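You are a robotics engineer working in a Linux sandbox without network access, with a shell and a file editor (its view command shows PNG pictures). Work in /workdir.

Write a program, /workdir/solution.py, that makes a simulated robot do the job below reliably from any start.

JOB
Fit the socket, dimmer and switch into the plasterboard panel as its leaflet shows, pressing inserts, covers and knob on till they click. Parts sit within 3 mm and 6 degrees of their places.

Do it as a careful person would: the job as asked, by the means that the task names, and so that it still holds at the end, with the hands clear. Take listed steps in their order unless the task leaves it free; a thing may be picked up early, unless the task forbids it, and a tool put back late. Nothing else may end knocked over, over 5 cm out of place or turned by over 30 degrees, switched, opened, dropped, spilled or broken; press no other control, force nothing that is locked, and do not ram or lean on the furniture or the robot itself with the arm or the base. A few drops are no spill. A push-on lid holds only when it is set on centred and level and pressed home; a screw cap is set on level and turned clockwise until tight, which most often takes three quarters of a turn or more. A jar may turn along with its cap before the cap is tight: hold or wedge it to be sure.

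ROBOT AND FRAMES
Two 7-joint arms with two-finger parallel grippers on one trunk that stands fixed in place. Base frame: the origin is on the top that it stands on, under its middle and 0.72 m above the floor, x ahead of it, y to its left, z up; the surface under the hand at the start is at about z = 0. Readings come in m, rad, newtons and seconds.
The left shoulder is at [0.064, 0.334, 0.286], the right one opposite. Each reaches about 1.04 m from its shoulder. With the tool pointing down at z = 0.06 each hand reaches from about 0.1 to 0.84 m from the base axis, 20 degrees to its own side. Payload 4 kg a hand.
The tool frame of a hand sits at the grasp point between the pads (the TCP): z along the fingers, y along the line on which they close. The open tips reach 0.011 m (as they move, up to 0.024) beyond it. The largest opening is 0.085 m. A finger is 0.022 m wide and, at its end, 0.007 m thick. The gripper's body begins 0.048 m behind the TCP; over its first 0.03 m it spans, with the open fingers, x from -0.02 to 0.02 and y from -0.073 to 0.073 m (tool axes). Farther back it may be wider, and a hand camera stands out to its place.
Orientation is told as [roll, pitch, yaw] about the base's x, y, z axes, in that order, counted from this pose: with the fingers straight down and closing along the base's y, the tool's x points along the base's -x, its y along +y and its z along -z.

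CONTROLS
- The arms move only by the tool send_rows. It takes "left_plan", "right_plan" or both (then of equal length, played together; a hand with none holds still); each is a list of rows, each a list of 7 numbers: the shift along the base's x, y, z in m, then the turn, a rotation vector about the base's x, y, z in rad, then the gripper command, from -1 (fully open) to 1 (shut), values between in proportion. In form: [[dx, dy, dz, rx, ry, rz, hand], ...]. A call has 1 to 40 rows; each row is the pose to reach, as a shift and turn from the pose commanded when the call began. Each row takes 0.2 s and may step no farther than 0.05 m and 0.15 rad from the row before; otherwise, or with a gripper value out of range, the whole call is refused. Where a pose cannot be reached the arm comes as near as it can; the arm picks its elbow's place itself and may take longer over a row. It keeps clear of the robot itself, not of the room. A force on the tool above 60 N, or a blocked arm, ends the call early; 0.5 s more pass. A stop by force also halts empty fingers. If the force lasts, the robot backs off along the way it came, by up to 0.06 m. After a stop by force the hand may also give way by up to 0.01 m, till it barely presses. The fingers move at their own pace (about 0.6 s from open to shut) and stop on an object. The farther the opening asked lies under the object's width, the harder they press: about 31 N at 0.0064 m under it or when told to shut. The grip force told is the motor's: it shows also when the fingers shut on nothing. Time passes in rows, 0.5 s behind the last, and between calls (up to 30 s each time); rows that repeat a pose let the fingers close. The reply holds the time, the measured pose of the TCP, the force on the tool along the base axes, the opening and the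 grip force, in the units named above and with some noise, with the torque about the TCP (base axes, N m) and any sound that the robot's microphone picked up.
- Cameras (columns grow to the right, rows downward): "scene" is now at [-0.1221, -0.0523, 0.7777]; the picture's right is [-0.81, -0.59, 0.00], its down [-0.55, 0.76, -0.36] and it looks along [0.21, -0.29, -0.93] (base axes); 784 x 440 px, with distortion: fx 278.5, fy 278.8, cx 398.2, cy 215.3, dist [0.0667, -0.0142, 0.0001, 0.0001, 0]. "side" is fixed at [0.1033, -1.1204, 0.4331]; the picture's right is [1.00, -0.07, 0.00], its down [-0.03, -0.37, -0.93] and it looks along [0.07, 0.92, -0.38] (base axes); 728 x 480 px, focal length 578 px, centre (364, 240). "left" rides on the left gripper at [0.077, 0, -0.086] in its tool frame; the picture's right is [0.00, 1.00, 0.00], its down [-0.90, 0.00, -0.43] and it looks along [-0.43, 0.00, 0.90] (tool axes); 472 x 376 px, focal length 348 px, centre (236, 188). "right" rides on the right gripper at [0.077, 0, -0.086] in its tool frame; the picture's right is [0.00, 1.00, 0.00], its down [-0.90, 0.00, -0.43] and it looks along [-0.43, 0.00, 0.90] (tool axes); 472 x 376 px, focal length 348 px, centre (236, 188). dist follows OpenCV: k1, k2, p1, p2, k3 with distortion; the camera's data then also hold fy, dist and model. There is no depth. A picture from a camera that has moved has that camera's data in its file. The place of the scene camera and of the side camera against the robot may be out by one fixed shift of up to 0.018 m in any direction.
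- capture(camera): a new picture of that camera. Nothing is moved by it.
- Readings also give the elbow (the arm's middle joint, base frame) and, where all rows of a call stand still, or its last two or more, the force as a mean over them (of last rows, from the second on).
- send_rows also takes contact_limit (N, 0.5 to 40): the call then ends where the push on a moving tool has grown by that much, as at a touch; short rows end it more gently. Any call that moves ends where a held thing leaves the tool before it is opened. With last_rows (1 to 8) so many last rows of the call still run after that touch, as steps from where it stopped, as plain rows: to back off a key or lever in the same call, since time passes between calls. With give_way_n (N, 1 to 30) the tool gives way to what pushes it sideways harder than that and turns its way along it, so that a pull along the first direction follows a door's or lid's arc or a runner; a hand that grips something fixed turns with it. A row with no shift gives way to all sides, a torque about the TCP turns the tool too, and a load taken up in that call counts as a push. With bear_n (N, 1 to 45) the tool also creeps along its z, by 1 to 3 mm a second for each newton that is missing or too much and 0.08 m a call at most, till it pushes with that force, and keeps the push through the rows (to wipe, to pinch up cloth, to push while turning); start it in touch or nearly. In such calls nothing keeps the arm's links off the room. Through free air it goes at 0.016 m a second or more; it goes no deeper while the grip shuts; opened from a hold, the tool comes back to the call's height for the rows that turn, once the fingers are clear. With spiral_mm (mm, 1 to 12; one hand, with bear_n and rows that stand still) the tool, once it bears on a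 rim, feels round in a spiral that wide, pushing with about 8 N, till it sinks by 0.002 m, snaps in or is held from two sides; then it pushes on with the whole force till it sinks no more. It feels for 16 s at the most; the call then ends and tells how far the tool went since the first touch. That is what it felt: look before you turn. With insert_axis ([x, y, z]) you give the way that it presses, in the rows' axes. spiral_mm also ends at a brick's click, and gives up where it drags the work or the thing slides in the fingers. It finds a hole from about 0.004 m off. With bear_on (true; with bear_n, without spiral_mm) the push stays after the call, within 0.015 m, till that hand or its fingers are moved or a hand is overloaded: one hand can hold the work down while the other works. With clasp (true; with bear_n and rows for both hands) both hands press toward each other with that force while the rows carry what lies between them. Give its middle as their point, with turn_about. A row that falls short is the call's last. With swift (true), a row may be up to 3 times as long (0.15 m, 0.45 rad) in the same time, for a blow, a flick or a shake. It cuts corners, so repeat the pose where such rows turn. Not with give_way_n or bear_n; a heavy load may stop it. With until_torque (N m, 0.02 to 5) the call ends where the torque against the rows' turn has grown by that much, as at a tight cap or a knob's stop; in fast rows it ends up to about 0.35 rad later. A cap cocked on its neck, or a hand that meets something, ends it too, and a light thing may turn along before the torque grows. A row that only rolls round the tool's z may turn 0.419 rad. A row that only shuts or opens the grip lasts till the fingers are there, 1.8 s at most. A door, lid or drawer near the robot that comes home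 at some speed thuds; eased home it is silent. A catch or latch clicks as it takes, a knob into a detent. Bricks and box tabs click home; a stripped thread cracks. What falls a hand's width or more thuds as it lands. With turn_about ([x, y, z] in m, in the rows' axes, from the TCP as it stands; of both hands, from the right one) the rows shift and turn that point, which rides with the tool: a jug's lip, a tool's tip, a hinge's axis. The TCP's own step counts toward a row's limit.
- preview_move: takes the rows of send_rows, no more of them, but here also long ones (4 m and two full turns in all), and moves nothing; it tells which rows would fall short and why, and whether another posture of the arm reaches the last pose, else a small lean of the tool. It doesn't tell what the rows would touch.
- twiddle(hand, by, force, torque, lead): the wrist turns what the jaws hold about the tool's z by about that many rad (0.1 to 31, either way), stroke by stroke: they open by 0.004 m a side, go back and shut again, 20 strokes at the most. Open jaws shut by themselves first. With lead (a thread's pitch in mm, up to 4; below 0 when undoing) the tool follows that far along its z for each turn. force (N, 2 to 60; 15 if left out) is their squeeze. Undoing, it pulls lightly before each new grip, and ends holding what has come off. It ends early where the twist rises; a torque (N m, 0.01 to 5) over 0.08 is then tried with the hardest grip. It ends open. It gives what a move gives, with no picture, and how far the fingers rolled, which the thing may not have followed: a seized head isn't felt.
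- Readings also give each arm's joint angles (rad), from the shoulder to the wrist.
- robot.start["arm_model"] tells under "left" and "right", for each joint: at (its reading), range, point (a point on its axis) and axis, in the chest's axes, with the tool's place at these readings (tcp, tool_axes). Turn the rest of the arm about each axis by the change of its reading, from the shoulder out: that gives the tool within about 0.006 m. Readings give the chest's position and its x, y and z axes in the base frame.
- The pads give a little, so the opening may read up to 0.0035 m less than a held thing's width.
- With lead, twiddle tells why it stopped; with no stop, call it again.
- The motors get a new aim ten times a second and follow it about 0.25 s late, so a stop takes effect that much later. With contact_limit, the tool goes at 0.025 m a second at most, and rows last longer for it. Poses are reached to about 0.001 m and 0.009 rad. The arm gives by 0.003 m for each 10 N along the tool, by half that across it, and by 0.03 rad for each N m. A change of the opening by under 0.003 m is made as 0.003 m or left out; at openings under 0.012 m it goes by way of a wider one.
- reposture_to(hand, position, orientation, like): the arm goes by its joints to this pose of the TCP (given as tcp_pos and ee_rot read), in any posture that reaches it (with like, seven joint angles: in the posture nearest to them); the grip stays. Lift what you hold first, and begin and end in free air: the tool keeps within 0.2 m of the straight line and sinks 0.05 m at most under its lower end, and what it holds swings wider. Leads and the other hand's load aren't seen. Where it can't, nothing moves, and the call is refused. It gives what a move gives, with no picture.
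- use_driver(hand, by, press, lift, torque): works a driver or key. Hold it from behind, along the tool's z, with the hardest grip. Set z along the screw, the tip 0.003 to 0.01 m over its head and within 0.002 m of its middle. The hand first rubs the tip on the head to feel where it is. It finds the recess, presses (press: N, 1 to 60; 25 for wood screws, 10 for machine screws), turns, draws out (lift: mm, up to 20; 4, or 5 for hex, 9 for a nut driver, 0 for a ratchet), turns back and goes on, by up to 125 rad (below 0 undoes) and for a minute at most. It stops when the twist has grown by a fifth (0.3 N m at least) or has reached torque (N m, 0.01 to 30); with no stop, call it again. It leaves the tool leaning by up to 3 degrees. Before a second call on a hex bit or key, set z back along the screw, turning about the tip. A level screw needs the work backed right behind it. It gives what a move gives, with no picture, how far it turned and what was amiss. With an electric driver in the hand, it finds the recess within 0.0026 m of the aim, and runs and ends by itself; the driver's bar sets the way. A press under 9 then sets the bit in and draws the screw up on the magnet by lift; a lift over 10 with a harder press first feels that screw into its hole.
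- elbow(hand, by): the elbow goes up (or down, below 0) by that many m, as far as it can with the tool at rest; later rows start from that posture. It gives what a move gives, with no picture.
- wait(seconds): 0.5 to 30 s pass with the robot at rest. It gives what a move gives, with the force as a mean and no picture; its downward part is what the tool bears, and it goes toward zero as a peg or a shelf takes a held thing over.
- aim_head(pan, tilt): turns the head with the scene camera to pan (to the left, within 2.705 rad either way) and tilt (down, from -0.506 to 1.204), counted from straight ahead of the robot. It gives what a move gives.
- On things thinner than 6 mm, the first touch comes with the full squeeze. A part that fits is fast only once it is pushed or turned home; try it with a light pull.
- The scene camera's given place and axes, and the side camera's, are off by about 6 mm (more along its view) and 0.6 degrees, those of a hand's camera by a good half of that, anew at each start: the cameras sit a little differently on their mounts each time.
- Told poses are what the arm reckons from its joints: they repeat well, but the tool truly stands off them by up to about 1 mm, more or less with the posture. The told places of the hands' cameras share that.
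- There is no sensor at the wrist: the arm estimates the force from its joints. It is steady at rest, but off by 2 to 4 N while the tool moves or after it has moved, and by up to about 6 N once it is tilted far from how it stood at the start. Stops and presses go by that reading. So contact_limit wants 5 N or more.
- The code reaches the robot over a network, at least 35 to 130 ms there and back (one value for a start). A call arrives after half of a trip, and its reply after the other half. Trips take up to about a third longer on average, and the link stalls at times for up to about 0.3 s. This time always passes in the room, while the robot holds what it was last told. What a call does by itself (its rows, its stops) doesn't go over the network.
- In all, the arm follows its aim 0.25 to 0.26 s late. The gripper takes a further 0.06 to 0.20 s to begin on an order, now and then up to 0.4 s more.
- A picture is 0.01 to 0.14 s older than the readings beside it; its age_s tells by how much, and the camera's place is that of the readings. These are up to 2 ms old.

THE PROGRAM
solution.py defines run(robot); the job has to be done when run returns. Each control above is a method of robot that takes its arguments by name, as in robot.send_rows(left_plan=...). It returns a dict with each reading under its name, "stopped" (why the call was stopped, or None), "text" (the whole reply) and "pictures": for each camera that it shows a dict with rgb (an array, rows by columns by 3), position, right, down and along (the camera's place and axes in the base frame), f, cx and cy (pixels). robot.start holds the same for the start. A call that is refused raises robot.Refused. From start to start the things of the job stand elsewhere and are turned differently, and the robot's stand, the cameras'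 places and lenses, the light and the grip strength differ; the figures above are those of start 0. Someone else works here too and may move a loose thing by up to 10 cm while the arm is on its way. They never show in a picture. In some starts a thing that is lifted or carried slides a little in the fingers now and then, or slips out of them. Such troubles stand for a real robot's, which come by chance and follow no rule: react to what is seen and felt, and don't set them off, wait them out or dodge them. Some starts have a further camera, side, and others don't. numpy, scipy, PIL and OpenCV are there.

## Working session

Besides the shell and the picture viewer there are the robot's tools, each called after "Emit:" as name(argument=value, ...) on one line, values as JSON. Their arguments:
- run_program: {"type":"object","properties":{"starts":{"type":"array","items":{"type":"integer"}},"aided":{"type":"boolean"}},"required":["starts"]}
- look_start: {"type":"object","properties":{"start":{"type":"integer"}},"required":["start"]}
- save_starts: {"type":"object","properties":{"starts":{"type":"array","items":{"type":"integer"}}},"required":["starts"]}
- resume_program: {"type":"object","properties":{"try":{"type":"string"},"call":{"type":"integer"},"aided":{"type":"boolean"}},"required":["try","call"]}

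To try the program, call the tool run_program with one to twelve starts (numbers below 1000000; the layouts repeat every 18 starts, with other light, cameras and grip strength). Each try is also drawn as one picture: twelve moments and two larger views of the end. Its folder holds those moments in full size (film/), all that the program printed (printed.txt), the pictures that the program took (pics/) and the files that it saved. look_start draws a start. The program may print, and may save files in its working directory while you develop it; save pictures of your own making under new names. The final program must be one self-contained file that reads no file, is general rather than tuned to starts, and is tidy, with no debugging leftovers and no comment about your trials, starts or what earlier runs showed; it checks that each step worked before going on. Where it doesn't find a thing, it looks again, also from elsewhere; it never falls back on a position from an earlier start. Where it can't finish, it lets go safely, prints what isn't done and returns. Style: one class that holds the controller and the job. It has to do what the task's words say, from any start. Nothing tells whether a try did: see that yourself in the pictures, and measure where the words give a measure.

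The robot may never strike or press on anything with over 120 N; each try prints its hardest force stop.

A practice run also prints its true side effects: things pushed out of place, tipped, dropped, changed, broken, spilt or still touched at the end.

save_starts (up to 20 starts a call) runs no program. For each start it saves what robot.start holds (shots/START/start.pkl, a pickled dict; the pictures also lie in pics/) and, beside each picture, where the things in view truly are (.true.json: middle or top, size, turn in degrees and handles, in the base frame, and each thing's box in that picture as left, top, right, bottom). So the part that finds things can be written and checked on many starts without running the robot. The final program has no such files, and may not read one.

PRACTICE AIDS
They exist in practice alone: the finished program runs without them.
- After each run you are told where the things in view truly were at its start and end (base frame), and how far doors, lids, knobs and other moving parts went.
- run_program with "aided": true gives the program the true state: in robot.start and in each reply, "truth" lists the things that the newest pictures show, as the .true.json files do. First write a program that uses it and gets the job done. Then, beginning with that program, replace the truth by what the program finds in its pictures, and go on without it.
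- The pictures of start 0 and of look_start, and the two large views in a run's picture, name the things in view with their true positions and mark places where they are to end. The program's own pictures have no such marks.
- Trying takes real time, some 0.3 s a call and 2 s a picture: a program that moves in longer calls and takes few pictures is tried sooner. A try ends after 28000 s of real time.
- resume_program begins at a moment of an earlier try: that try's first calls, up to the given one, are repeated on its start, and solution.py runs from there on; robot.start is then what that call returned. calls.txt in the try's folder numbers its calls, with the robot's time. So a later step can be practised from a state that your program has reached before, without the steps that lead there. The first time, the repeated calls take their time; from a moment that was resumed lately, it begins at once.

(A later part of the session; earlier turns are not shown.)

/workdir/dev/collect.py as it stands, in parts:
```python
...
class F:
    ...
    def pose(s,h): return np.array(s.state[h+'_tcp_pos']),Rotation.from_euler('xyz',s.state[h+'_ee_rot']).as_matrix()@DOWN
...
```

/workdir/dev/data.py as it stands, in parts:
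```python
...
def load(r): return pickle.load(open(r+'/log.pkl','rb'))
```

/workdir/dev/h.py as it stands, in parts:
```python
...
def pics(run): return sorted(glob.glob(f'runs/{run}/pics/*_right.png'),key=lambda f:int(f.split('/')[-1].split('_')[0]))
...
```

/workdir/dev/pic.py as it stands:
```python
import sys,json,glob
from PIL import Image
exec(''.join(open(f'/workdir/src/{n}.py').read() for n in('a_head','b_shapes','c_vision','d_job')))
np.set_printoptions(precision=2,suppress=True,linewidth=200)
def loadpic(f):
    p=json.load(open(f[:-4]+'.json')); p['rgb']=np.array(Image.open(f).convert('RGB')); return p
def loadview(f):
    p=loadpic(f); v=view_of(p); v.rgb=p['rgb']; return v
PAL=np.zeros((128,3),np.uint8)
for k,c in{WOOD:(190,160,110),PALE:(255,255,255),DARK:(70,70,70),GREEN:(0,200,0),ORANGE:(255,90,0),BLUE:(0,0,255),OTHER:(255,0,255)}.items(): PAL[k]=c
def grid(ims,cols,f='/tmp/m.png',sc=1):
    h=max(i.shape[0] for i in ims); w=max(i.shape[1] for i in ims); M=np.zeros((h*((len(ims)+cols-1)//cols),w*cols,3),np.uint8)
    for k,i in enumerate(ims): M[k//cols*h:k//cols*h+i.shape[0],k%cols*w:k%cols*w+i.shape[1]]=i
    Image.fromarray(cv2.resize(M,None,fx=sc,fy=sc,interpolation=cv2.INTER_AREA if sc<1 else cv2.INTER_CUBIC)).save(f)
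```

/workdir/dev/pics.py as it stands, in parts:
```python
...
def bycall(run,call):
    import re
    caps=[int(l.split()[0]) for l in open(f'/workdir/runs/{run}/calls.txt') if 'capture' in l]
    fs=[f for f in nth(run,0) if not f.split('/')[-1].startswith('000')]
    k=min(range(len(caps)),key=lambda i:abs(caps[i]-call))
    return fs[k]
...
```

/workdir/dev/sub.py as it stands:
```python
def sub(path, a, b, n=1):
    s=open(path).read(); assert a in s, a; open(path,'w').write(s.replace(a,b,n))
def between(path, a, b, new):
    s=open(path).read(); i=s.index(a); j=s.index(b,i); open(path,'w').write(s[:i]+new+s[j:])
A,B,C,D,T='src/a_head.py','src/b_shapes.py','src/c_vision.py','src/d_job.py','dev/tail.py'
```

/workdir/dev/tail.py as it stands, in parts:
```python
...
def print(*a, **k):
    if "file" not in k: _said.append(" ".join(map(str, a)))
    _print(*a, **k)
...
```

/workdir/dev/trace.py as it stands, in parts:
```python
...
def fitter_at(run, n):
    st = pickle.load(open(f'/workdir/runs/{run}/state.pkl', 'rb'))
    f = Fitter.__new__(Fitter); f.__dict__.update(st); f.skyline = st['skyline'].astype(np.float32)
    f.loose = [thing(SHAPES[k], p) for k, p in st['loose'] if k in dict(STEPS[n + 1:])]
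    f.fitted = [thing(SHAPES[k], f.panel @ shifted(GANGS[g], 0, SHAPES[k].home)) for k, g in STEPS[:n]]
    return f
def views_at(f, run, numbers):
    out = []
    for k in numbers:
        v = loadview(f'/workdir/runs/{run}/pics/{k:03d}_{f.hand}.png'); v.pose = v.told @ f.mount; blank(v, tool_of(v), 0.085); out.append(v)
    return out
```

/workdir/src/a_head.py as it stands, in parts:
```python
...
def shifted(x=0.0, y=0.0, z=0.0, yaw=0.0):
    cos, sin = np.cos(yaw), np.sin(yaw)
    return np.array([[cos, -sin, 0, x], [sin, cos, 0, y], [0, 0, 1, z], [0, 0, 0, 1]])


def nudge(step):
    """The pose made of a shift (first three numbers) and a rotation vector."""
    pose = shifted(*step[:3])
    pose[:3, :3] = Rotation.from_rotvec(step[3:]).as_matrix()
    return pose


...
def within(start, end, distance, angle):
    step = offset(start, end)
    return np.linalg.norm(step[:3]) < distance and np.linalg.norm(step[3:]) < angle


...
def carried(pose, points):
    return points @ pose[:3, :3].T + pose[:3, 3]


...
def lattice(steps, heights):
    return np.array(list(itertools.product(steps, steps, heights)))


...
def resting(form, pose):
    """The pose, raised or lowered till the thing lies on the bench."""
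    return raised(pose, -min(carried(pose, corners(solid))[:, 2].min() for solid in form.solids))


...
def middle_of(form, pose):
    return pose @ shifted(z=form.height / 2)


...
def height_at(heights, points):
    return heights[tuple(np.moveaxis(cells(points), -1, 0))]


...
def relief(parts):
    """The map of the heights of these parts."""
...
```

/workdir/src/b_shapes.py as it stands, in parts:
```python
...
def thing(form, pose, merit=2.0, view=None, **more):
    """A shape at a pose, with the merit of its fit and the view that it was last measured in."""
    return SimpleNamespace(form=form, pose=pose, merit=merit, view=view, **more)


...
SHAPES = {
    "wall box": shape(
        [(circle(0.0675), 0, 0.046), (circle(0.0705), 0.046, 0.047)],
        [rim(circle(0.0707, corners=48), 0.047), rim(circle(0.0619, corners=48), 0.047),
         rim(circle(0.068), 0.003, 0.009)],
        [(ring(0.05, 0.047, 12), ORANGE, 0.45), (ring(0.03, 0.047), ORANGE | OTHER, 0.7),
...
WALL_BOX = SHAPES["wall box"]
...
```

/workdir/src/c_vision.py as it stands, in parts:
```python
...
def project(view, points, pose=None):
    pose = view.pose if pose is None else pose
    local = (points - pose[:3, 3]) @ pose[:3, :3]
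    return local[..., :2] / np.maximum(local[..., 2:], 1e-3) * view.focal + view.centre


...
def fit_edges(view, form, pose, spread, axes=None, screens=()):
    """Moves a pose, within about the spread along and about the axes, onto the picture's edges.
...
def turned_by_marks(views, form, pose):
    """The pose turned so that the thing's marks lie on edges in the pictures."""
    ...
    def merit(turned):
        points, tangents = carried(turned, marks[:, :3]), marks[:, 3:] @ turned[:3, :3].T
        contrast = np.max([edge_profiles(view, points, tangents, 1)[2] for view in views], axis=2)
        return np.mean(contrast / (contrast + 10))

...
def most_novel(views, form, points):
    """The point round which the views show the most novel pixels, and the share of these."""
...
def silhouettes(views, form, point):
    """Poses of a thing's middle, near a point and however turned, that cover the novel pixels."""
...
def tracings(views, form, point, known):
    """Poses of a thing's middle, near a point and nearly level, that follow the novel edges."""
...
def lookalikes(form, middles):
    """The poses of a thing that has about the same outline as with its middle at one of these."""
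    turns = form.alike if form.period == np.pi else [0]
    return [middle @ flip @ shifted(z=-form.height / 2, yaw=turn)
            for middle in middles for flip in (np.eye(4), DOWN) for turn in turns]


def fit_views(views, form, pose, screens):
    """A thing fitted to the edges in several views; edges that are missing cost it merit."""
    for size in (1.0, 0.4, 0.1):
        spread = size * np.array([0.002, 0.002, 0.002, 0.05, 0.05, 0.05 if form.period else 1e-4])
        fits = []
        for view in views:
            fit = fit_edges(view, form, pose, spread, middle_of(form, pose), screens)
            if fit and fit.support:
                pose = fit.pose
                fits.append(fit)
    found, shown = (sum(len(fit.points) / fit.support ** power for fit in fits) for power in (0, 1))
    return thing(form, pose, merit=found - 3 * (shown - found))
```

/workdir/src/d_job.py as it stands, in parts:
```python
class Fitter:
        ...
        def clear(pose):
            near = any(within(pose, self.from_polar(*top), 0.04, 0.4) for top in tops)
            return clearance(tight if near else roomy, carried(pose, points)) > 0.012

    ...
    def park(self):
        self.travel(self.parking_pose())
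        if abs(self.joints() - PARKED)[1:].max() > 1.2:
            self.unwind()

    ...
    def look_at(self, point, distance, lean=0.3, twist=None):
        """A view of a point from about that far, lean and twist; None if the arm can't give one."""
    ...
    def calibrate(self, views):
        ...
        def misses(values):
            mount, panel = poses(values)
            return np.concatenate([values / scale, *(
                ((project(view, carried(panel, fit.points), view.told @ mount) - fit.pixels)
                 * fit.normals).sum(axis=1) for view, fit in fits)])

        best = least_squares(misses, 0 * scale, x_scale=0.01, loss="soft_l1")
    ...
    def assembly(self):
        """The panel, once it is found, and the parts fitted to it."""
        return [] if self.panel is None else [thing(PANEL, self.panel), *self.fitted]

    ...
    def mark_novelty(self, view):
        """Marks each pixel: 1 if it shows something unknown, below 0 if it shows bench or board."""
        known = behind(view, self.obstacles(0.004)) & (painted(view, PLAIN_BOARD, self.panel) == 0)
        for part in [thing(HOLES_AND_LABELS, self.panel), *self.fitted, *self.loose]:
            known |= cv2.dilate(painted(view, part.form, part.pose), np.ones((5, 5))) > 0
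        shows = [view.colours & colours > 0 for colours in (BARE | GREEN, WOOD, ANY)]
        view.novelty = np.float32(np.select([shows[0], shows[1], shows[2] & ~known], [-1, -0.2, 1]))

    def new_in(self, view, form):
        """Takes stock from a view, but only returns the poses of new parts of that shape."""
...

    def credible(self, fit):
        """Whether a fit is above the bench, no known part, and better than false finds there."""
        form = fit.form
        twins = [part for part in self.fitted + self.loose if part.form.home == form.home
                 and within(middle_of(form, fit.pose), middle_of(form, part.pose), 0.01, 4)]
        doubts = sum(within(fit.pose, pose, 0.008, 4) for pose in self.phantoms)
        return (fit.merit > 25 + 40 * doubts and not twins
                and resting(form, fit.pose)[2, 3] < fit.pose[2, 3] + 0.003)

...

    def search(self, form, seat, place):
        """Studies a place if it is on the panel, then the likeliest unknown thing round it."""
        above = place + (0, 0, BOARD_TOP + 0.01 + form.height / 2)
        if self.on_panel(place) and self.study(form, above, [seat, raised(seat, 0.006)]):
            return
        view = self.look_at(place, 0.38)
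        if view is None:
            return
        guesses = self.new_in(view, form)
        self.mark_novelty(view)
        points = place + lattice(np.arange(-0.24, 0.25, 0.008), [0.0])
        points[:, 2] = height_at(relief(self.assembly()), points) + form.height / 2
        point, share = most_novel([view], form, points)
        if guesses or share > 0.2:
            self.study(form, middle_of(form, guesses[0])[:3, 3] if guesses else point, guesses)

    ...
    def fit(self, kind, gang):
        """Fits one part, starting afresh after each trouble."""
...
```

```bash
cd /workdir; sed -n "/== start ('dimmer cover'/,/== ('dimmer cover'/p" runs/053_start140/log.txt | grep -v "travel\|unwind\|  measure True" | cut -c1-190 | sed 's/the force on the tool changed by as much/T/' | head -90
```

```text
== start ('dimmer cover', 1)
  plan dimmer cover [ 181.7 -575.1   -0. ] -2.5 cost 0.23 turn 180 lean -0.14 final
  plan dimmer cover [ 181.6 -574.8   -0.2] -2.4 cost -0.07 turn 180 lean -0.14 final
  DROP dimmer cover [ 196.4 -540.7   74.6] -2.1 tilt 0.70
  RECOVER #615 pic 127  w 0.0852 [ 216.  -541.4   93.6] 177.9 sup 0.99 ['dimmer cover: dropped on purpose']
  SEARCH dimmer cover [ 102.1 -563.1    7.1] #622-636 [('[ 102.2 -562.4   14. ] -113.2', 'tilt 3.13')] merits [(555, 3.1), (555, 3.1), (555, 3.1), (555, 3.1)]
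  plan dimmer cover [ 102.2 -562.4   14. ] -113.2 cost 2.25 turn 90 lean -0.69 ('RELAY', '[142.9  80.9  27.4] -113.2')
  plan dimmer cover [ 101.7 -562.    13.6] -113.3 cost 1.94 turn 90 lean -0.69 ('RELAY', '[142.9  80.9  27.4] -113.3')
   #652 t=1333 {'contact_limit': 7} z=39.7 tip=18.5 F [1.1, -3.5, 1.6] w 0.0548 T 
  SEARCH dimmer cover [134.9  80.9   7. ] #659-674 [] merits [(23, 1.5), (19, 1.5), (15, 1.5), (11, 1.5)]
  SEARCH dimmer cover [131.3  93.9   7. ] #683-698 [] merits [(-177, 1.6), (-181, 1.6), (-193, 1.6), (-201, 1.6)]
  SEARCH dimmer cover [ 260.3 -209.5   73. ] #708-721 [('[ 273.4 -197.2   54.5] -89.9', 'tilt 0.05')] merits [(86, 0.1), (25, 0.0), (-24, 3.1), (-78, 3.1)]
  plan dimmer cover [ 273.4 -197.2   54.5] -89.9 cost 7.87 turn -90 lean -0.14 final
  plan dimmer cover [ 273.5 -197.2   54.5] -89.7 cost 7.59 turn -90 lean -0.14 final
   #731 t=1570 {'contact_limit': 8} z=87.7 tip=71.7 F [1.9, -1.8, 2.5] w 0.0736 T 
   #732 t=1571 {'contact_limit': 8} z=87.4 tip=71.4 F [-0.5, -0.6, 2.8] w 0.0736 T 
  RECOVER #732 pic 156  w 0.0736 [ 277.1 -196.3   87.4] 179.9 sup 0.81 ['dimmer cover: something is in the way']
  plan dimmer cover [ 274.  -197.    54.5] -89.9 cost 8.33 turn -0 lean -0.28 final
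  plan dimmer cover [ 273.  -197.1   54.4] -89.7 cost 8.01 turn -0 lean -0.28 final
   #745 t=1595 {'contact_limit': 8} z=90.3 tip=72.8 F [-1.8, 0.9, 2.0] w 0.0736 T 
   #746 t=1596 {'contact_limit': 8} z=90.3 tip=72.8 F [-0.6, -1.7, 2.5] w 0.0736 T 
  RECOVER #746 pic 158  w 0.0736 [ 272.2 -187.2   90.3] -90.0 sup 0.85 ['dimmer cover: something is in the way']
  plan dimmer cover [ 272.8 -196.9   54.2] -90.1 cost 8.64 turn 180 lean 0.28 final
  plan dimmer cover [ 273.2 -196.9   54.2] -89.9 cost 8.33 turn 180 lean 0.28 final
   #759 t=1621 {'contact_limit': 8} z=90.2 tip=72.7 F [-2.0, -1.3, 2.9] w 0.0736 T 
   #760 t=1622 {'contact_limit': 8} z=89.8 tip=72.3 F [-0.9, -2.8, 4.0] w 0.0736 T 
  RECOVER #760 pic 160  w 0.0736 [ 273.  -188.6   89.8] 90.1 sup 0.84 ['dimmer cover: something is in the way']
  plan dimmer cover [ 273.2 -196.9   54.3] -90.0 cost 9.11 turn -0 lean 0.07 ('RELAY', '[314.3 -26.2   0. ] -90.0')
  plan dimmer cover [ 272.9 -197.    54.3] -89.9 cost 8.82 turn -0 lean 0.07 ('RELAY', '[314.3 -26.2   0. ] -89.9')
   #773 t=1646 {'contact_limit': 8} z=88.0 tip=72.6 F [1.1, -3.2, 3.6] w 0.0732 T 
   #774 t=1647 {'contact_limit': 8} z=87.7 tip=72.4 F [0.9, -1.7, 3.6] w 0.0736 T 
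  RECOVER #774 pic 162  w 0.0736 [ 273.7 -197.8   87.7] -90.0 sup 0.82 ['dimmer cover: something is in the way']
  plan dimmer cover [ 272.9 -196.9   54.3] -89.9 cost 9.16 turn 180 lean -0.07 ('RELAY', '[ 197.9 -574.     0. ] -89.9')
  plan dimmer cover [ 273.1 -196.8   54.3] -89.6 cost 8.89 turn 180 lean -0.07 ('RELAY', '[ 197.9 -574.     0. ] -89.6')
   #787 t=1671 {'contact_limit': 8} z=88.2 tip=72.9 F [-0.8, -1.9, 2.2] w 0.0736 T 
   #788 t=1672 {'contact_limit': 8} z=88.3 tip=73.0 F [-0.5, -1.2, 2.2] w 0.0736 T 
  RECOVER #788 pic 164  w 0.0736 [ 272.6 -198.3   88.3] 90.1 sup 0.86 ['dimmer cover: something is in the way']
  plan dimmer cover [ 273.  -196.9   54.2] -89.8 cost 9.39 turn 90 lean 0.00 ('RELAY', '[ 113.9 -609.4    0. ] -89.8')
  plan dimmer cover [ 273.  -196.9   54.3] -89.8 cost 9.11 turn 90 lean 0.00 ('RELAY', '[ 113.9 -609.4    0. ] -89.8')
   #801 t=1699 {'contact_limit': 8} z=87.1 tip=72.2 F [-0.2, 0.2, 3.3] w 0.0736 T 
   #802 t=1700 {'contact_limit': 8} z=87.4 tip=72.5 F [0.3, -2.3, 4.1] w 0.0736 T 
  RECOVER #802 pic 166  w 0.0736 [ 272.7 -197.2   87.4] 0.4 sup 0.84 ['dimmer cover: something is in the way']
  plan dimmer cover [ 272.6 -196.7   54.1] -89.8 cost 9.76 turn -90 lean -0.48 ('RELAY', '[ 474.4 -518.3    0. ] -89.8')
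  plan dimmer cover [ 273.  -196.4   53.8] -89.6 cost 9.48 turn -90 lean -0.48 ('RELAY', '[ 474.4 -518.3    0. ] -89.6')
   #815 t=1727 {'contact_limit': 8} z=90.0 tip=71.7 F [2.1, -1.6, 0.7] w 0.0736 T 
   #816 t=1728 {'contact_limit': 8} z=89.9 tip=71.6 F [0.7, -2.4, 4.5] w 0.0736 T 
  RECOVER #816 pic 168  w 0.0736 [ 286.6 -196.5   89.9] -179.7 sup 0.82 ['dimmer cover: something is in the way']
  plan dimmer cover [ 273.  -196.2   53.9] -89.7 cost 10.03 turn -90 lean -0.14 final
  measure False [0. 0. 0.] [0. 0. 0.] sup -1.00
  SEARCH dimmer cover [ 273.  -196.2   73. ] #823-836 [('[ 273.3 -196.8   53.9] 0.3', 'tilt 0.02')] merits [(93, 0.0), (58, 3.1), (19, 0.2), (8, 0.2)]
  plan dimmer cover [ 273.3 -196.8   53.9] 0.3 cost 9.99 turn 180 lean -0.14 final
  plan dimmer cover [ 273.3 -196.3   53.9] 0.3 cost 9.69 turn 180 lean -0.14 final
   #844 t=1800 {'contact_limit': 8} z=89.0 tip=72.8 F [-1.2, -3.8, 4.8] w 0.0736 T 
   #845 t=1801 {'contact_limit': 8} z=88.5 tip=72.3 F [1.1, -2.7, 4.3] w 0.0736 T 
  RECOVER #845 pic 175  w 0.0736 [ 277.4 -196.4   88.5] -179.9 sup 0.80 ['dimmer cover: something is in the way']
  plan dimmer cover [ 273.5 -196.4   53.9] 0.2 cost 10.31 turn -90 lean -0.28 final
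  plan dimmer cover [ 272.9 -196.7   54. ] 0.3 cost 10.00 turn -90 lean -0.28 final
  measure False [0. 0. 0.] [0. 0. 0.] sup -1.00
  RECOVER #857 pic 177  w 0.0732 [ 273.8 -186.2   98. ] -89.9 sup -1.00 ['dimmer cover: it was not between the fingers']
  SEARCH dimmer cover [ 272.9 -196.7   73. ] #861-874 [] merits [(96, 0.0), (58, 0.1), (27, 0.1), (15, 3.0)]
  SEARCH dimmer cover [131.3  93.9   7. ] #886-901 [] merits [(-201, 1.6), (-205, 1.6), (-217, 1.6), (-217, 1.6)]
  SEARCH dimmer cover [ 260.3 -209.5   73. ] #911-924 [] merits [(23, 0.1), (11, 0.2), (3, 0.0), (2, 0.2)]
  SEARCH dimmer cover [ 260.3 -280.5   73. ] #927-941 [('[ 260.6 -280.5   65. ] -179.7', 'tilt 3.05')] merits [(126, 3.0), (68, 3.0), (32, 3.1), (26, 0.0)]
  plan dimmer cover [ 260.6 -280.5   65. ] -179.7 cost 10.10 turn 90 lean -0.69 ('RELAY', '[ 413.1 -490.9   27.4] 0.3')
  plan dimmer cover [ 260.3 -281.3   66.1] 179.7 cost 9.60 turn 90 lean -0.69 ('RELAY', '[ 416.2 -190.5   27.4] 179.7')
  measure False [0. 0. 0.] [0. 0. 0.] sup 0.51
  RECOVER #948 pic 203  w 0.0732 [ 262.6 -305.1   90.7] 89.8 sup 0.51 ['dimmer cover: it was not between the fingers']
  SEARCH dimmer cover [ 260.3 -281.3   73. ] #952-965 [('[ 260.5 -280.3   64.8] -89.8', 'tilt 3.03')] merits [(266, 3.0), (184, 3.0), (84, 3.0), (43, 0.0)]
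  plan dimmer cover [ 260.5 -280.3   64.8] -89.8 cost 10.00 turn -0 lean 0.69 ('RELAY', '[ 416.2 -190.5   27.4] 90.2')
  plan dimmer cover [ 261.6 -280.9   65.8] -89.2 cost 9.60 turn -0 lean 0.69 ('RELAY', '[193.8  32.5  27.4] 135.8')
   #975 t=2185 {'contact_limit': 8} z=85.1 tip=64.6 F [6.6, -4.6, 11.7] w 0.0652 T 
   #976 t=2186 {'contact_limit': 8} z=83.1 tip=64.6 F [1.7, -2.8, 2.8] w 0.0732 T 
  RECOVER #976 pic 209  w 0.0732 [ 264.7 -295.2   83.1] -89.9 sup 0.71 ['dimmer cover: something is in the way']
  plan dimmer cover [ 260.6 -279.7   67.8] -90.1 cost 10.79 turn -0 lean -0.12 ('RELAY', '[ 420.3 -557.7   14. ] 89.9')
  measure False [0. 0. 0.] [0. 0. 0.] sup 0.54
  SEARCH dimmer cover [ 260.6 -279.7   73. ] #983-996 [] merits [(93, 3.0), (90, 3.0), (72, 3.0), (62, 3.0)]
  SEARCH dimmer cover [131.3  93.9   7. ] #1008-1023 [] merits [(-309, 1.6), (-313, 1.6), (-321, 1.6), (-325, 1.6)]
  SEARCH dimmer cover [ 260.3 -209.5   73. ] #1033-1046 [('[ 265.1 -205.1   47.9] 0.4', 'tilt 0.35')] merits [(43, 0.3), (-12, 0.1), (-108, 3.0), (-121, 0.3)]
  plan dimmer cover [ 265.1 -205.1   47.9] 0.4 cost 8.64 turn 180 lean -0.46 ('RELAY', '[314.3 -26.2   0. ] 45.4')
  measure False [0. 0. 0.] [0. 0. 0.] sup -1.00
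  SEARCH dimmer cover [ 265.1 -205.1   73. ] #1050-1063 [] merits [(65, 0.0), (45, 0.0), (26, 0.0), (0, 2.1)]
  SEARCH dimmer cover [131.3  93.9   7. ] #1075-1090 [] merits [(-125, 1.6), (-125, 1.6), (-129, 1.6), (-137, 1.6)]
  SEARCH dimmer cover [ 260.3 -209.5   73. ] #1100-1113 [] merits [(23, 3.0), (22, 3.0), (-4, 3.1), (-8, 3.1)]
  SEARCH dimmer cover [ 260.3 -280.5   73. ] #1116-1130 [] merits [(67, 3.0), (59, 3.0), (47, 3.0), (-36, 0.1)]
  SEARCH dimmer cover [ 260.3 -351.5   73. ] #1133-1146 [] merits [(18, 2.9), (11, 0.3), (7, 1.5), (7, 0.3)]
  SEARCH dimmer cover [138.5  70.9   7. ] #1158-1172 [('[144.   80.2  26.9] -150.8', 'tilt 1.56')] merits [(354, 1.6), (354, 1.6), (354, 1.6), (350, 1.6)]
  plan dimmer cover [144.   80.2  26.9] -150.8 cost 0.49 turn 90 lean 1.15 ('RELAY', '[ 471.9 -571.8    8.1] 29.2')
  plan dimmer cover [145.2  80.2  26.7] 53.4 cost 0.19 turn 90 lean 1.15 ('RELAY', '[ 513.  -508.     8.1] 98.4')
   #1190 t=2870 {'contact_limit': 7} z=40.4 tip=19.0 F [-1.3, 1.5, 2.8] w 0.0548 T 
  SEARCH dimmer cover [ 513.8 -509.     7. ] #1196-1209 [('[ 513.6 -508.5    0. ] 8.8', 'tilt 0.01')] merits [(358, 0.0), (358, 0.0), (358, 0.0), (358, 0.0)]
```

```bash
cd /workdir; cat dev/pics.py | head -30; python dev/pics.py 053_start140:657,658,659,662,665,668,671,1161,1164,1167,1170 2>&1 | tail -3; sed -n '650,676p' runs/053_start140/calls.txt | cut -c1-80
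```

```text
import sys
exec(open('/workdir/dev/pic.py').read())
def nth(run,n):
    return sorted(glob.glob(f'/workdir/runs/{run}/pics/*_right.png')+glob.glob(f'/workdir/runs/{run}/pics/*_left.png')+glob.glob(f'/workdir/runs/{run}/pics/*_scene.png'),key=lambda f:int(f.split('/')[-1].split('_')[0]))
def bycall(run,call):
    import re
    caps=[int(l.split()[0]) for l in open(f'/workdir/runs/{run}/calls.txt') if 'capture' in l]
    fs=[f for f in nth(run,0) if not f.split('/')[-1].startswith('000')]
    k=min(range(len(caps)),key=lambda i:abs(caps[i]-call))
    return fs[k]
if __name__=='__main__':
    ims=[]
    for a in sys.argv[1:]:
        run,calls=a.split(':')
        for c in calls.split(','):
            f=bycall(run,int(c)); print(f); ims.append(np.array(Image.open(f).convert('RGB')))
    grid(ims,3)
/workdir/runs/053_start140/pics/1229_right.png
/workdir/runs/053_start140/pics/1232_right.png
/workdir/runs/053_start140/pics/1236_right.png
650 1326.7 s send_rows
651 1329.1 s send_rows
652 1333.4 s send_rows
653 1334.6 s send_rows
654 1336.8 s send_rows
655 1345.5 s send_rows
656 1347.9 s send_rows
657 1348.1 s preview_move
658 1354.3 s send_rows
659 1354.4 s capture
660 1355.7 s preview_move
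661 1361.5 s send_rows
662 1361.6 s capture
663 1361.8 s preview_move
664 1365.3 s send_rows
665 1365.4 s capture
666 1365.6 s preview_move
667 1370.0 s send_rows
668 1370.1 s capture
669 1370.4 s preview_move
670 1375.2 s send_rows
671 1375.3 s capture
672 1384.1 s send_rows
673 1385.1 s send_rows
674 1389.2 s reposture_to
675 1415.2 s preview_move
676 1418.3 s send_rows
```

```bash
cd /workdir; python dev/pics.py 053_start140:659,662,665,668,671,1161,1164,1167,1170 >/dev/null
```

```text
(no output)
```

View /tmp/m.png

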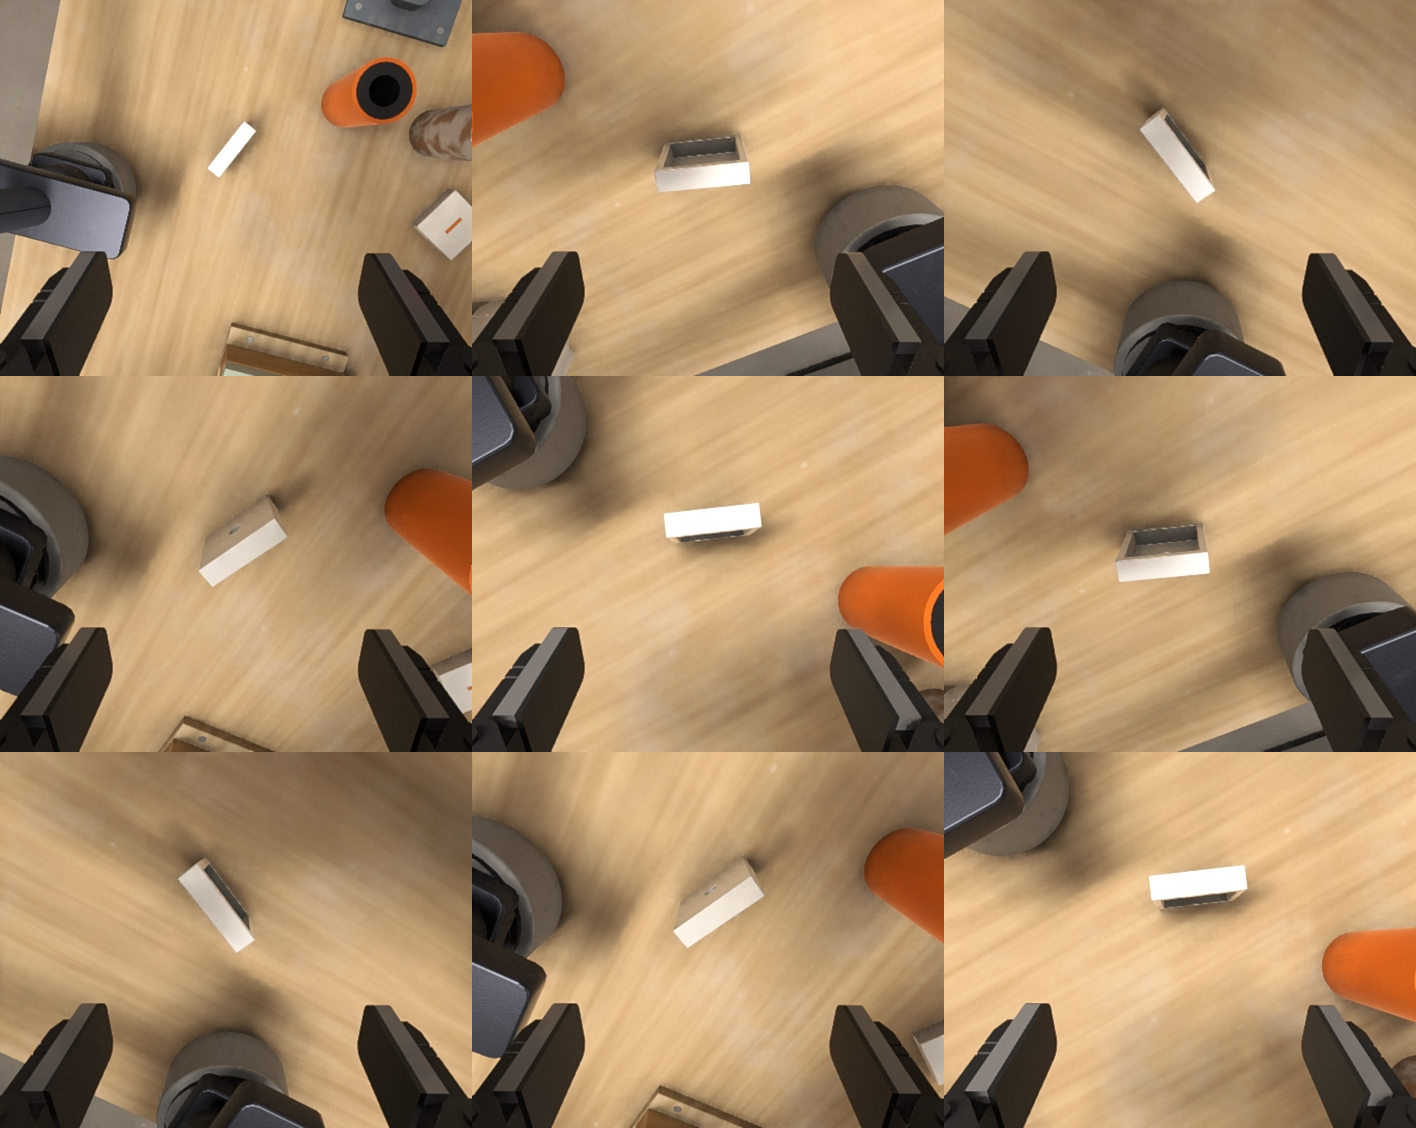

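```bash
cd /workdir; cat dev/trace.py | head -60
```

```text
exec(open('/workdir/dev/h.py').read())
def fitter_at(run, n):
    st = pickle.load(open(f'/workdir/runs/{run}/state.pkl', 'rb'))
    f = Fitter.__new__(Fitter); f.__dict__.update(st); f.skyline = st['skyline'].astype(np.float32)
    f.loose = [thing(SHAPES[k], p) for k, p in st['loose'] if k in dict(STEPS[n + 1:])]
    f.fitted = [thing(SHAPES[k], f.panel @ shifted(GANGS[g], 0, SHAPES[k].home)) for k, g in STEPS[:n]]
    return f
def views_at(f, run, numbers):
    out = []
    for k in numbers:
        v = loadview(f'/workdir/runs/{run}/pics/{k:03d}_{f.hand}.png'); v.pose = v.told @ f.mount; blank(v, tool_of(v), 0.085); out.append(v)
    return out
```

```bash
cd /workdir; cat > /tmp/t.py <<'EOF'
exec(open('/workdir/dev/trace.py').read())
exec(open('/workdir/dev/pics.py').read().split("if __name__")[0].split("\n",2)[2])
run='053_start140'
f=fitter_at(run,8); f.phantoms=[]
form=SHAPES['dimmer cover']
for calls,point in (((662,665,668,671),(134.9,80.9,7)),((686,689,692,695),(131.3,93.9,7))):
    nums=[int(bycall(run,c).split('/')[-1].split('_')[0]) for c in calls]
    views=views_at(f,run,nums); point=np.array(point)/1000
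    for v in views: f.mark_novelty(v)
    steps = np.arange(-0.032, 0.033, 0.004)
    lk,_=most_novel(views, form, point + lattice(steps, steps)); print(lk*1000)
    mids=silhouettes(views,form,lk)
    for m in mids: print(m[:3,3]*1000, m[:3,2])
    known=f.assembly()+f.loose
    for name,g in (('plain',lambda p:p),('rest',lambda p:resting(form,p))):
        print(name,[round(fit_views(views,form,g(p),known).merit) for p in lookalikes(form,mids)])
    grid([np.uint8(np.dstack([(v.novelty+1)*127]*3)) for v in views],4)
EOF
python /tmp/t.py
```

```text
[138.9  80.9  39. ]
[137.17  80.74  29.11] [ 0.91 -0.4   0.03]
[139.01  83.28  31.21] [-0.92  0.38 -0.01]
[137.59  82.66  29.37] [ 0.92 -0.39  0.02]
[139.13  84.26  27.89] [-0.92  0.4  -0.03]
[138.61  83.85  29.8 ] [-0.93  0.37 -0.02]
plain [-285, 11, 15, -138, -134, 11, 7, -289, 23, -102]
rest [-323, 15, -1, -102, -299, 15, 7, -126, 7, -284]
[139.3  81.9  39. ]
[137.86  81.51  29.  ] [-0.93  0.38 -0.04]
[139.19  82.82  30.05] [-0.92  0.39 -0.04]
[138.73  82.69  30.52] [ 0.92 -0.4   0.04]
[139.04  81.26  27.02] [ 0.92 -0.39  0.05]
[138.54  82.32  27.4 ] [ 0.92 -0.4   0.02]
plain [-193, -244, -189, -244, -256, -185, -272, -209, -268, -201]
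rest [-201, -248, -193, -264, -280, -201, -272, -201, -260, -193]
```

```bash
cd /workdir; cat >> /tmp/t.py <<'EOF'
    print([np.round(m[2,:2],2) for m in mids])
    spot=shifted(0.1429,0.0809,0.0274,np.radians(-113.2))@nudge([0,0,0,np.pi/2,0,0])
    r=fit_views(views,form,spot,known); print('spot',r.merit,r.pose[:3,3]*1000,r.pose[:3,2])
    for p in lookalikes(form,mids)[:4]:
        r=fit_views(views,form,p,known); r2=fit_views(views,form,r.pose,known); print(round(r.merit),round(r2.merit),middle_of(form,r2.pose)[:3,3]*1000,r2.pose[:3,2],r2.pose[2,:2])
EOF
python /tmp/t.py
```

```text
[138.9  80.9  39. ]
[137.17  80.74  29.11] [ 0.91 -0.4   0.03]
[139.01  83.28  31.21] [-0.92  0.38 -0.01]
[137.59  82.66  29.37] [ 0.92 -0.39  0.02]
[139.13  84.26  27.89] [-0.92  0.4  -0.03]
[138.61  83.85  29.8 ] [-0.93  0.37 -0.02]
plain [-285, 11, 15, -138, -134, 11, 7, -289, 23, -102]
rest [-323, 15, -1, -102, -299, 15, 7, -126, 7, -284]
[array([-0.12,  0.99]), array([-0.08,  1.  ]), array([0.03, 1.  ]), array([-0.09,  1.  ]), array([-0.02,  1.  ])]
spot -1.0 [142.15  81.03  25.93] [-0.92  0.39  0.09]
-285 -289 [134.91  81.9   27.33] [ 0.92 -0.39 -0.09] [-0.04  1.  ]
11 7 [135.74  83.76  26.51] [-0.92  0.39  0.09] [0. 1.]
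15 3 [135.74  83.77  26.52] [-0.92  0.39  0.09] [0. 1.]
-138 -285 [134.73  81.57  27.08] [ 0.92 -0.39 -0.09] [-0.05  0.99]
[139.3  81.9  39. ]
[137.86  81.51  29.  ] [-0.93  0.38 -0.04]
[139.19  82.82  30.05] [-0.92  0.39 -0.04]
[138.73  82.69  30.52] [ 0.92 -0.4   0.04]
[139.04  81.26  27.02] [ 0.92 -0.39  0.05]
[138.54  82.32  27.4 ] [ 0.92 -0.4   0.02]
plain [-193, -244, -189, -244, -256, -185, -272, -209, -268, -201]
rest [-201, -248, -193, -264, -280, -201, -272, -201, -260, -193]
[array([0.04, 1.  ]), array([-0.06,  1.  ]), array([0.02, 1.  ]), array([-0.03,  1.  ]), array([1.  , 0.01])]
spot -213.0 [145.75  78.94  26.31] [-0.92  0.39 -0.06]
-193 -217 [139.32  81.66  25.88] [-0.92  0.39 -0.06] [-0.  1.]
-244 -300 [139.29  81.47  25.36] [ 0.92 -0.39  0.06] [0.01 1.  ]
-189 -229 [139.32  81.66  25.85] [-0.92  0.39 -0.06] [-0.  1.]
-244 -288 [139.29  81.46  25.36] [ 0.92 -0.39  0.06] [0. 1.]
```

```bash
cd /workdir; cat > dev/restudy.py <<'EOF'
exec(open('/workdir/dev/trace.py').read())
exec(open('/workdir/dev/pics.py').read().split("if __name__")[0].split("\n",2)[2])
import re,os
def cases(run):
    n=0
    caps=[int(l.split()[0]) for l in open(f'/workdir/runs/{run}/calls.txt') if 'capture' in l]
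    for l in open(f'/workdir/runs/{run}/log.txt'):
        if l.startswith("== ("): n+=1
        m=re.match(r"  SEARCH (.*?) \[(.*?)\] #(\d+)-(\d+) (.*) merits (.*)",l)
        if m:
            a,b=int(m[3]),int(m[4])
            yield n,m[1],np.array(m[2].split(),float)/1000,[c for c in caps if a<c<=b],m[5],m[6]
def prepared(run,n,kind,point,calls):
    f=fitter_at(run,n); f.phantoms=[]; form=SHAPES[kind]
    nums=[int(bycall(run,c).split('/')[-1].split('_')[0]) for c in calls]
    views=views_at(f,run,nums)
    f.loose=[p for p in f.loose if np.linalg.norm(p.pose[:2,3]-point[:2])>0.03]
    cache=f'/tmp/rs_{run}_{calls[0]}.pkl'
    if os.path.exists(cache): return f,form,views,pickle.load(open(cache,'rb'))
    for v in views: f.mark_novelty(v)
    steps = np.arange(-0.032, 0.033, 0.004)
    lk,_=most_novel(views, form, point + lattice(steps, steps))
    g=lookalikes(form,silhouettes(views,form,lk)+tracings(views,form,point,f.assembly()+f.loose))
    pickle.dump(g,open(cache,'wb'))
    return f,form,views,g
EOF
cat > /tmp/t.py <<'EOF'
exec(open('/workdir/dev/restudy.py').read())
def misfit(view, fit, pose, camera=None):
    return ((project(view, carried(pose, fit.points), camera) - fit.pixels) * fit.normals).sum(axis=1)
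def joint(views, form, pose, screens):
    for size in (1.0, 0.4, 0.2, 0.1):
        spread = size * np.array([0.002, 0.002, 0.002, 0.05, 0.05, 0.05 if form.period else 1e-4])
        axes = middle_of(form, pose)
        fits = [(view, fit_edges(view, form, pose, spread, axes, screens)) for view in views]
        fits = [(view, fit) for view, fit in fits if fit and fit.support]
        def pose_at(units):
            return axes @ nudge(units * spread) @ np.linalg.inv(axes) @ pose
        def misses(units):
            return np.concatenate([0.3*units, *(misfit(view, fit, pose_at(units)) for view, fit in fits)])
        pose = pose_at(least_squares(misses, np.zeros(6), loss="cauchy", f_scale=0.7, max_nfev=8).x)
    found, shown = (sum(len(fit.points) / fit.support ** power for _, fit in fits) for power in (0, 1))
    return thing(form, pose, merit=found - 3 * (shown - found))
for run in sys.argv[1:]:
    for n,kind,point,calls,res,mer in cases(run):
        if len(calls)<2 or calls[0]>960: continue
        f,form,views,g=prepared(run,n,kind,point,calls); known=f.assembly()+f.loose
        out=[]
        for fn in (fit_views,joint):
            t=time.time(); fits=sorted([fn(views,form,p,known) for p in g],key=lambda r:-r.merit); fits=[r for r in fits if resting(form, r.pose)[2, 3] < r.pose[2, 3] + 0.003] or fits; b=fits[0]
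            out.append(f"{b.merit:4.0f} x{sum(r.merit>0.8*b.merit for r in fits):2d} {np.round(b.pose[:3,3]*1000)} t{np.arccos(np.clip(b.pose[2,2],-1,1)):.2f} {time.time()-t:.0f}s")
        print(run[-3:],calls[0],kind[:12],' | '.join(out),flush=True)
EOF
sed -i 's/^import re,os/import re,os,time/' dev/restudy.py
(timeout 560 python /tmp/t.py 053_start140 > /tmp/o1 2>&1 &  timeout 560 python /tmp/t.py 053_start143 053_start142 053_start138 > /tmp/o2 2>&1; wait); cat /tmp/o1 /tmp/o2
```

```text
140 86 wall box  592 x11 [254. -55.  -0.] t0.01 31s |  596 x11 [254. -55.  -0.] t0.00 41s
140 180 socket inser  352 x 2 [ 489. -568.   41.] t3.13 78s |  336 x14 [ 489. -568.   40.] t3.14 97s
140 214 socket inser  272 x10 [ 391. -573.   40.] t3.14 83s |  276 x14 [ 392. -573.   40.] t3.14 105s
143 82 wall box -378 x 0 [446.  86.  78.] t2.59 28s |   75 x 2 [443.  88.  54.] t2.82 39s
143 98 wall box -324 x 0 [634.  10.  43.] t1.57 34s | -339 x 0 [641. -42.  36.] t1.63 51s
143 138 wall box  200 x 5 [633.   9.  34.] t1.57 34s |  228 x 5 [633.   9.  34.] t1.57 47s
143 175 wall box  106 x 5 [369. 288.  34.] t1.58 37s |   97 x 4 [369. 288.  34.] t1.58 51s
143 213 wall box  562 x11 [683. 273.   0.] t0.01 33s |  560 x11 [683. 273.   0.] t0.00 40s
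```

```bash
cd /workdir; cat > /tmp/e.py <<'EOF'
exec(open('dev/sub.py').read())
s=open(C).read(); i=s.index("def fit_views(")
s=s[:i]+'''def misfit(view, fit, pose, camera=None):
    """By how many pixels the edges of a fit are missed, with the thing or the camera elsewhere."""
    pixels = project(view, carried(pose, fit.points), camera)
    return ((pixels - fit.pixels) * fit.normals).sum(axis=1)


def fit_views(views, form, pose, size, screens):
    """A thing fitted to the edges in several views; edges that are missing cost it merit."""
    spread = size * np.array([0.002, 0.002, 0.002, 0.05, 0.05, 0.05 if form.period else 1e-4])
    axes = middle_of(form, pose)
    fits = [(view, fit_edges(view, form, pose, spread, axes, screens)) for view in views]
    fits = [(view, fit) for view, fit in fits if fit and fit.support]

    def pose_at(units):
        return axes @ nudge(units * spread) @ shifted(z=-form.height / 2)

    def misses(units):
        return np.concatenate([0.3 * units, *(misfit(*pair, pose_at(units)) for pair in fits)])

    best = least_squares(misses, np.zeros(6), loss="cauchy", f_scale=0.7, max_nfev=8)
    found = sum(len(fit.points) for _, fit in fits)
    shown = sum(len(fit.points) / fit.support for _, fit in fits)
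    return thing(form, pose_at(best.x), merit=found - 3 * (shown - found))


'''
print(repr(open(C).read()[-60:]))
open(C,'w').write(s)
sub(D, '''            return np.concatenate([values / scale, *(
                ((project(view, carried(panel, fit.points), view.told @ mount) - fit.pixels)
                 * fit.normals).sum(axis=1) for view, fit in fits)])
''','''            return np.concatenate([values / scale, *(misfit(view, fit, panel, view.told @ mount)
                                                     for view, fit in fits)])
''')
between(D, "    def credible(self, fit):", "    def search(self", '''    def possible(self, part):
        """Whether a part is above the bench, not buried in fitted ones, and none that is known."""
        form, pose = part.form, part.pose
        points = carried(pose, form.edges[:, :3])
        filled = relief([other for other in self.fitted if other.form is not WALL_BOX])
        twins = [other for other in self.fitted + self.loose if other.form.home == form.home
                 and within(middle_of(form, pose), middle_of(form, other.pose), 0.01, 4)]
        return (not twins and resting(form, pose)[2, 3] < pose[2, 3] + 0.004
                and np.mean(points[:, 2] < height_at(filled, points) - 0.003) < 0.5)

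    def identify(self, views, form, guesses):
        """The fit to views that the guesses lead to, if it is better than false finds there."""
        known, fits = self.assembly() + self.loose, [thing(form, pose) for pose in guesses]
        for size, count in ((1.0, 10), (0.4, 6), (0.2, 3), (0.1, 1)):
            fits = [fit_views(views, form, fit.pose, size, known) for fit in fits]
            fits = sorted(filter(self.possible, fits), key=lambda fit: fit.merit)[-count:]
        for fit in fits:
            doubts = sum(within(fit.pose, pose, 0.008, 4) for pose in self.phantoms)
            if fit.merit > 25 + 40 * doubts:
                return thing(form, turned_by_marks(views, form, fit.pose))
        return None

    def study(self, form, point, guesses):
        """Looks at a point from four sides for a part that may lie anyhow; tells if it is there."""
        angles = ((0.0, -1.8), (0.45, -0.8), (0.0, 0.6), (0.45, 1.8))
        views = [view for view in (self.look_at(point, 0.25, *angle) for angle in angles) if view]
        self.park()
        for view in views:
            guesses = guesses + self.new_in(view, form)
            self.mark_novelty(view)
        steps = np.arange(-0.032, 0.033, 0.004)
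        likeliest, _ = most_novel(views, form, point + lattice(steps, steps))
        middles = (silhouettes(views, form, likeliest)
                   + tracings(views, form, point, self.assembly() + self.loose))
        part = self.identify(views, form, guesses + lookalikes(form, middles))
        if part:
            self.loose.append(part)
        return bool(part)

''')
EOF
cp -r src /tmp/src_before_joint; python /tmp/e.py
cat > /tmp/t.py <<'EOF'
exec(open('/workdir/dev/restudy.py').read())
_fv=fit_views; last=[]
def fit_views(*a):
    r=_fv(*a); last.append(r); return r
for run in sys.argv[1:]:
    for n,kind,point,calls,res,mer in cases(run):
        if len(calls)<2 or calls[0]>1000: continue
        f,form,views,g=prepared(run,n,kind,point,calls)
        t=time.time(); last.clear(); b=f.identify(views,form,g)
        print(run[-3:],calls[0],kind[:12],f"{np.round(b.pose[:3,3]*1000)} t{np.arccos(np.clip(b.pose[2,2],-1,1)):.2f}" if b else None,[round(r.merit) for r in last[-3:]],f"{time.time()-t:.0f}s || was",re.sub(r"[\[\]\(\)']| +"," ",res).replace("  "," "),mer[:12],flush=True)
EOF
(timeout 570 python /tmp/t.py 053_start140 > /tmp/o1 2>&1 &  timeout 570 python /tmp/t.py 053_start143 053_start142 053_start138 > /tmp/o2 2>&1; wait); cat /tmp/o1 /tmp/o2
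```

```text
'return thing(form, pose, merit=found - 3 * (shown - found))\n'
140 86 wall box [254. -55.  -0.] t0.00 [592, 592, 596] 18s || was   253.7 -55.1 -0.4 -28.5 , tilt 0.01   [(592, 0.0),
140 180 socket inser [ 489. -568.   40.] t3.14 [336, 336, 328] 32s || was    488.6 -567.8 40.5 -76.2 , tilt 3.13   [(348, 3.1),
140 214 socket inser [ 392. -573.   40.] t3.14 [248, 252, 252] 35s || was    391.5 -573.2 39.9 -166.1 , tilt 3.14   [(264, 3.1),
140 251 socket inser [238.  12.  16.] t1.02 [516, 434, 512] 46s || was   237.8 11.9 15.9 -29.4 , tilt 1.01   [(401, 1.0),
140 308 socket inser [ 401. -551.    0.] t0.00 [568, 568, 568] 35s || was    401.2 -550.6 -0.4 139.7 , tilt 0.01   [(572, 0.0),
140 382 dimmer inser [ 437. -526.    0.] t0.00 [597, 597, 597] 23s || was    437.5 -525.5 -0.5 -1.1 , tilt 0.00   [(597, 0.0),
140 519 frame [ 372. -488.   -0.] t0.00 [1215, 1215, 1211] 32s || was    371.4 -487.6 -0.4 80.5 , tilt 0.00   [(1225, 0.0)
140 626 dimmer cover [ 102. -563.   14.] t3.13 [563, 559, 563] 18s || was    102.2 -562.4 14.  -113.2 , tilt 3.13   [(555, 3.1),
140 662 dimmer cover [144.  80.  27.] t1.56 [336, 340, 340] 17s || was   [(23, 1.5), 
140 686 dimmer cover [144.  80.  27.] t1.57 [295, 295, 303] 19s || was   [(-177, 1.6)
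140 711 dimmer cover None [-360, -88, -41] 15s || was    273.4 -197.2 54.5 -89.9 , tilt 0.05   [(86, 0.1), 
140 826 dimmer cover None [-566, -569, -584] 6s || was    273.3 -196.8 53.9 0.3 , tilt 0.02   [(93, 0.0), 
140 864 dimmer cover None [-556, -621, -569] 6s || was   [(96, 0.0), 
140 889 dimmer cover [144.  80.  27.] t1.57 [308, 304, 308] 19s || was   [(-201, 1.6)
140 914 dimmer cover None [-867, -875, -869] 9s || was   [(23, 0.1), 
140 931 dimmer cover None [-650, -427, -360] 13s || was    260.6 -280.5 65.  -179.7 , tilt 3.05   [(126, 3.0),
143 82 wall box [443.  88.  54.] t2.83 [-30, 70, 75] 17s || was   [(-230, 0.1)
143 98 wall box None [-347, -1311, -1303] 14s || was    603.3 -130.5 -0.1 -27.0 , tilt 0.00   [(-568, 2.6)
143 138 wall box [633.   9.  34.] t1.57 [212, 203, 216] 20s || was   633.2 9.3 34.4 -70.6 , tilt 1.57   [(204, 1.6),
143 175 wall box [369. 288.  34.] t1.58 [97, 81, 96] 21s || was   368.5 287.5 33.7 -11.3 , tilt 1.58   [(111, 1.6),
143 213 wall box [683. 273.   0.] t0.00 [558, 556, 560] 21s || was   683. 272.9 0.  -4.5 , tilt 0.01   [(558, 0.0),
143 277 socket inser [ 82. -16.   0.] t0.02 [276, 280, 276] 42s || was    82.3 -16.2 0.3 165.7 , tilt 0.02   [(285, 0.0),
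143 411 frame [571. 290.   0.] t0.01 [1213, 1213, 1213] 35s || was   571.2 290. -0.2 6.8 , tilt 0.00   [(1214, 0.0)
143 524 dimmer cover [687. 228.  14.] t3.14 [496, 492, 496] 20s || was   687.5 227.7 14.6 -77.1 , tilt 3.13   [(488, 3.1),
143 561 dimmer cover [236. -59.  14.] t3.14 [546, 550, 550] 18s || was   235.5 -59.4 14.5 102.8 , tilt 3.14   [(550, 3.1),
143 596 dimmer cover [ 510. -105.   14.] t3.14 [620, 620, 634] 19s || was    510.3 -104.7 14.6 -122.2 , tilt 3.14   [(620, 3.1),
143 632 dimmer cover [176. -52.  14.] t3.14 [481, 481, 481] 18s || was   175.7 -52. 14.2 -167.3 , tilt 3.13   [(481, 3.1),
143 669 dimmer cover [ 347. -129.   28.] t1.57 [258, 263, 255] 19s || was    347.3 -129.1 25.5 3.6 , tilt 1.57   [(314, 1.6),
143 763 switch rocke [718. -42.   0.] t0.01 [446, 446, 446] 28s || was   718.2 -42.4 0.5 164.6 , tilt 0.01   [(446, 0.0),
143 842 knob [111.  87.  -1.] t0.02 [200, 201, 201] 9s || was   110.8 86.9 -1.8 -86.3 , tilt 0.01   [(202, 0.0),
142 85 wall box [208. -77.  34.] t1.58 [118, 147, 148] 19s || was   105.8 -62.7 -0.2 4.5 , tilt 0.00 ,  207.5 -76.4 34.1 115.6 , tilt 1.58   [(129, 1.6),
142 208 socket inser [ 494. -501.    0.] t0.00 [564, 560, 560] 32s || was    494.4 -501. -0.5 101.3 , tilt 0.00   [(572, 0.0),
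```

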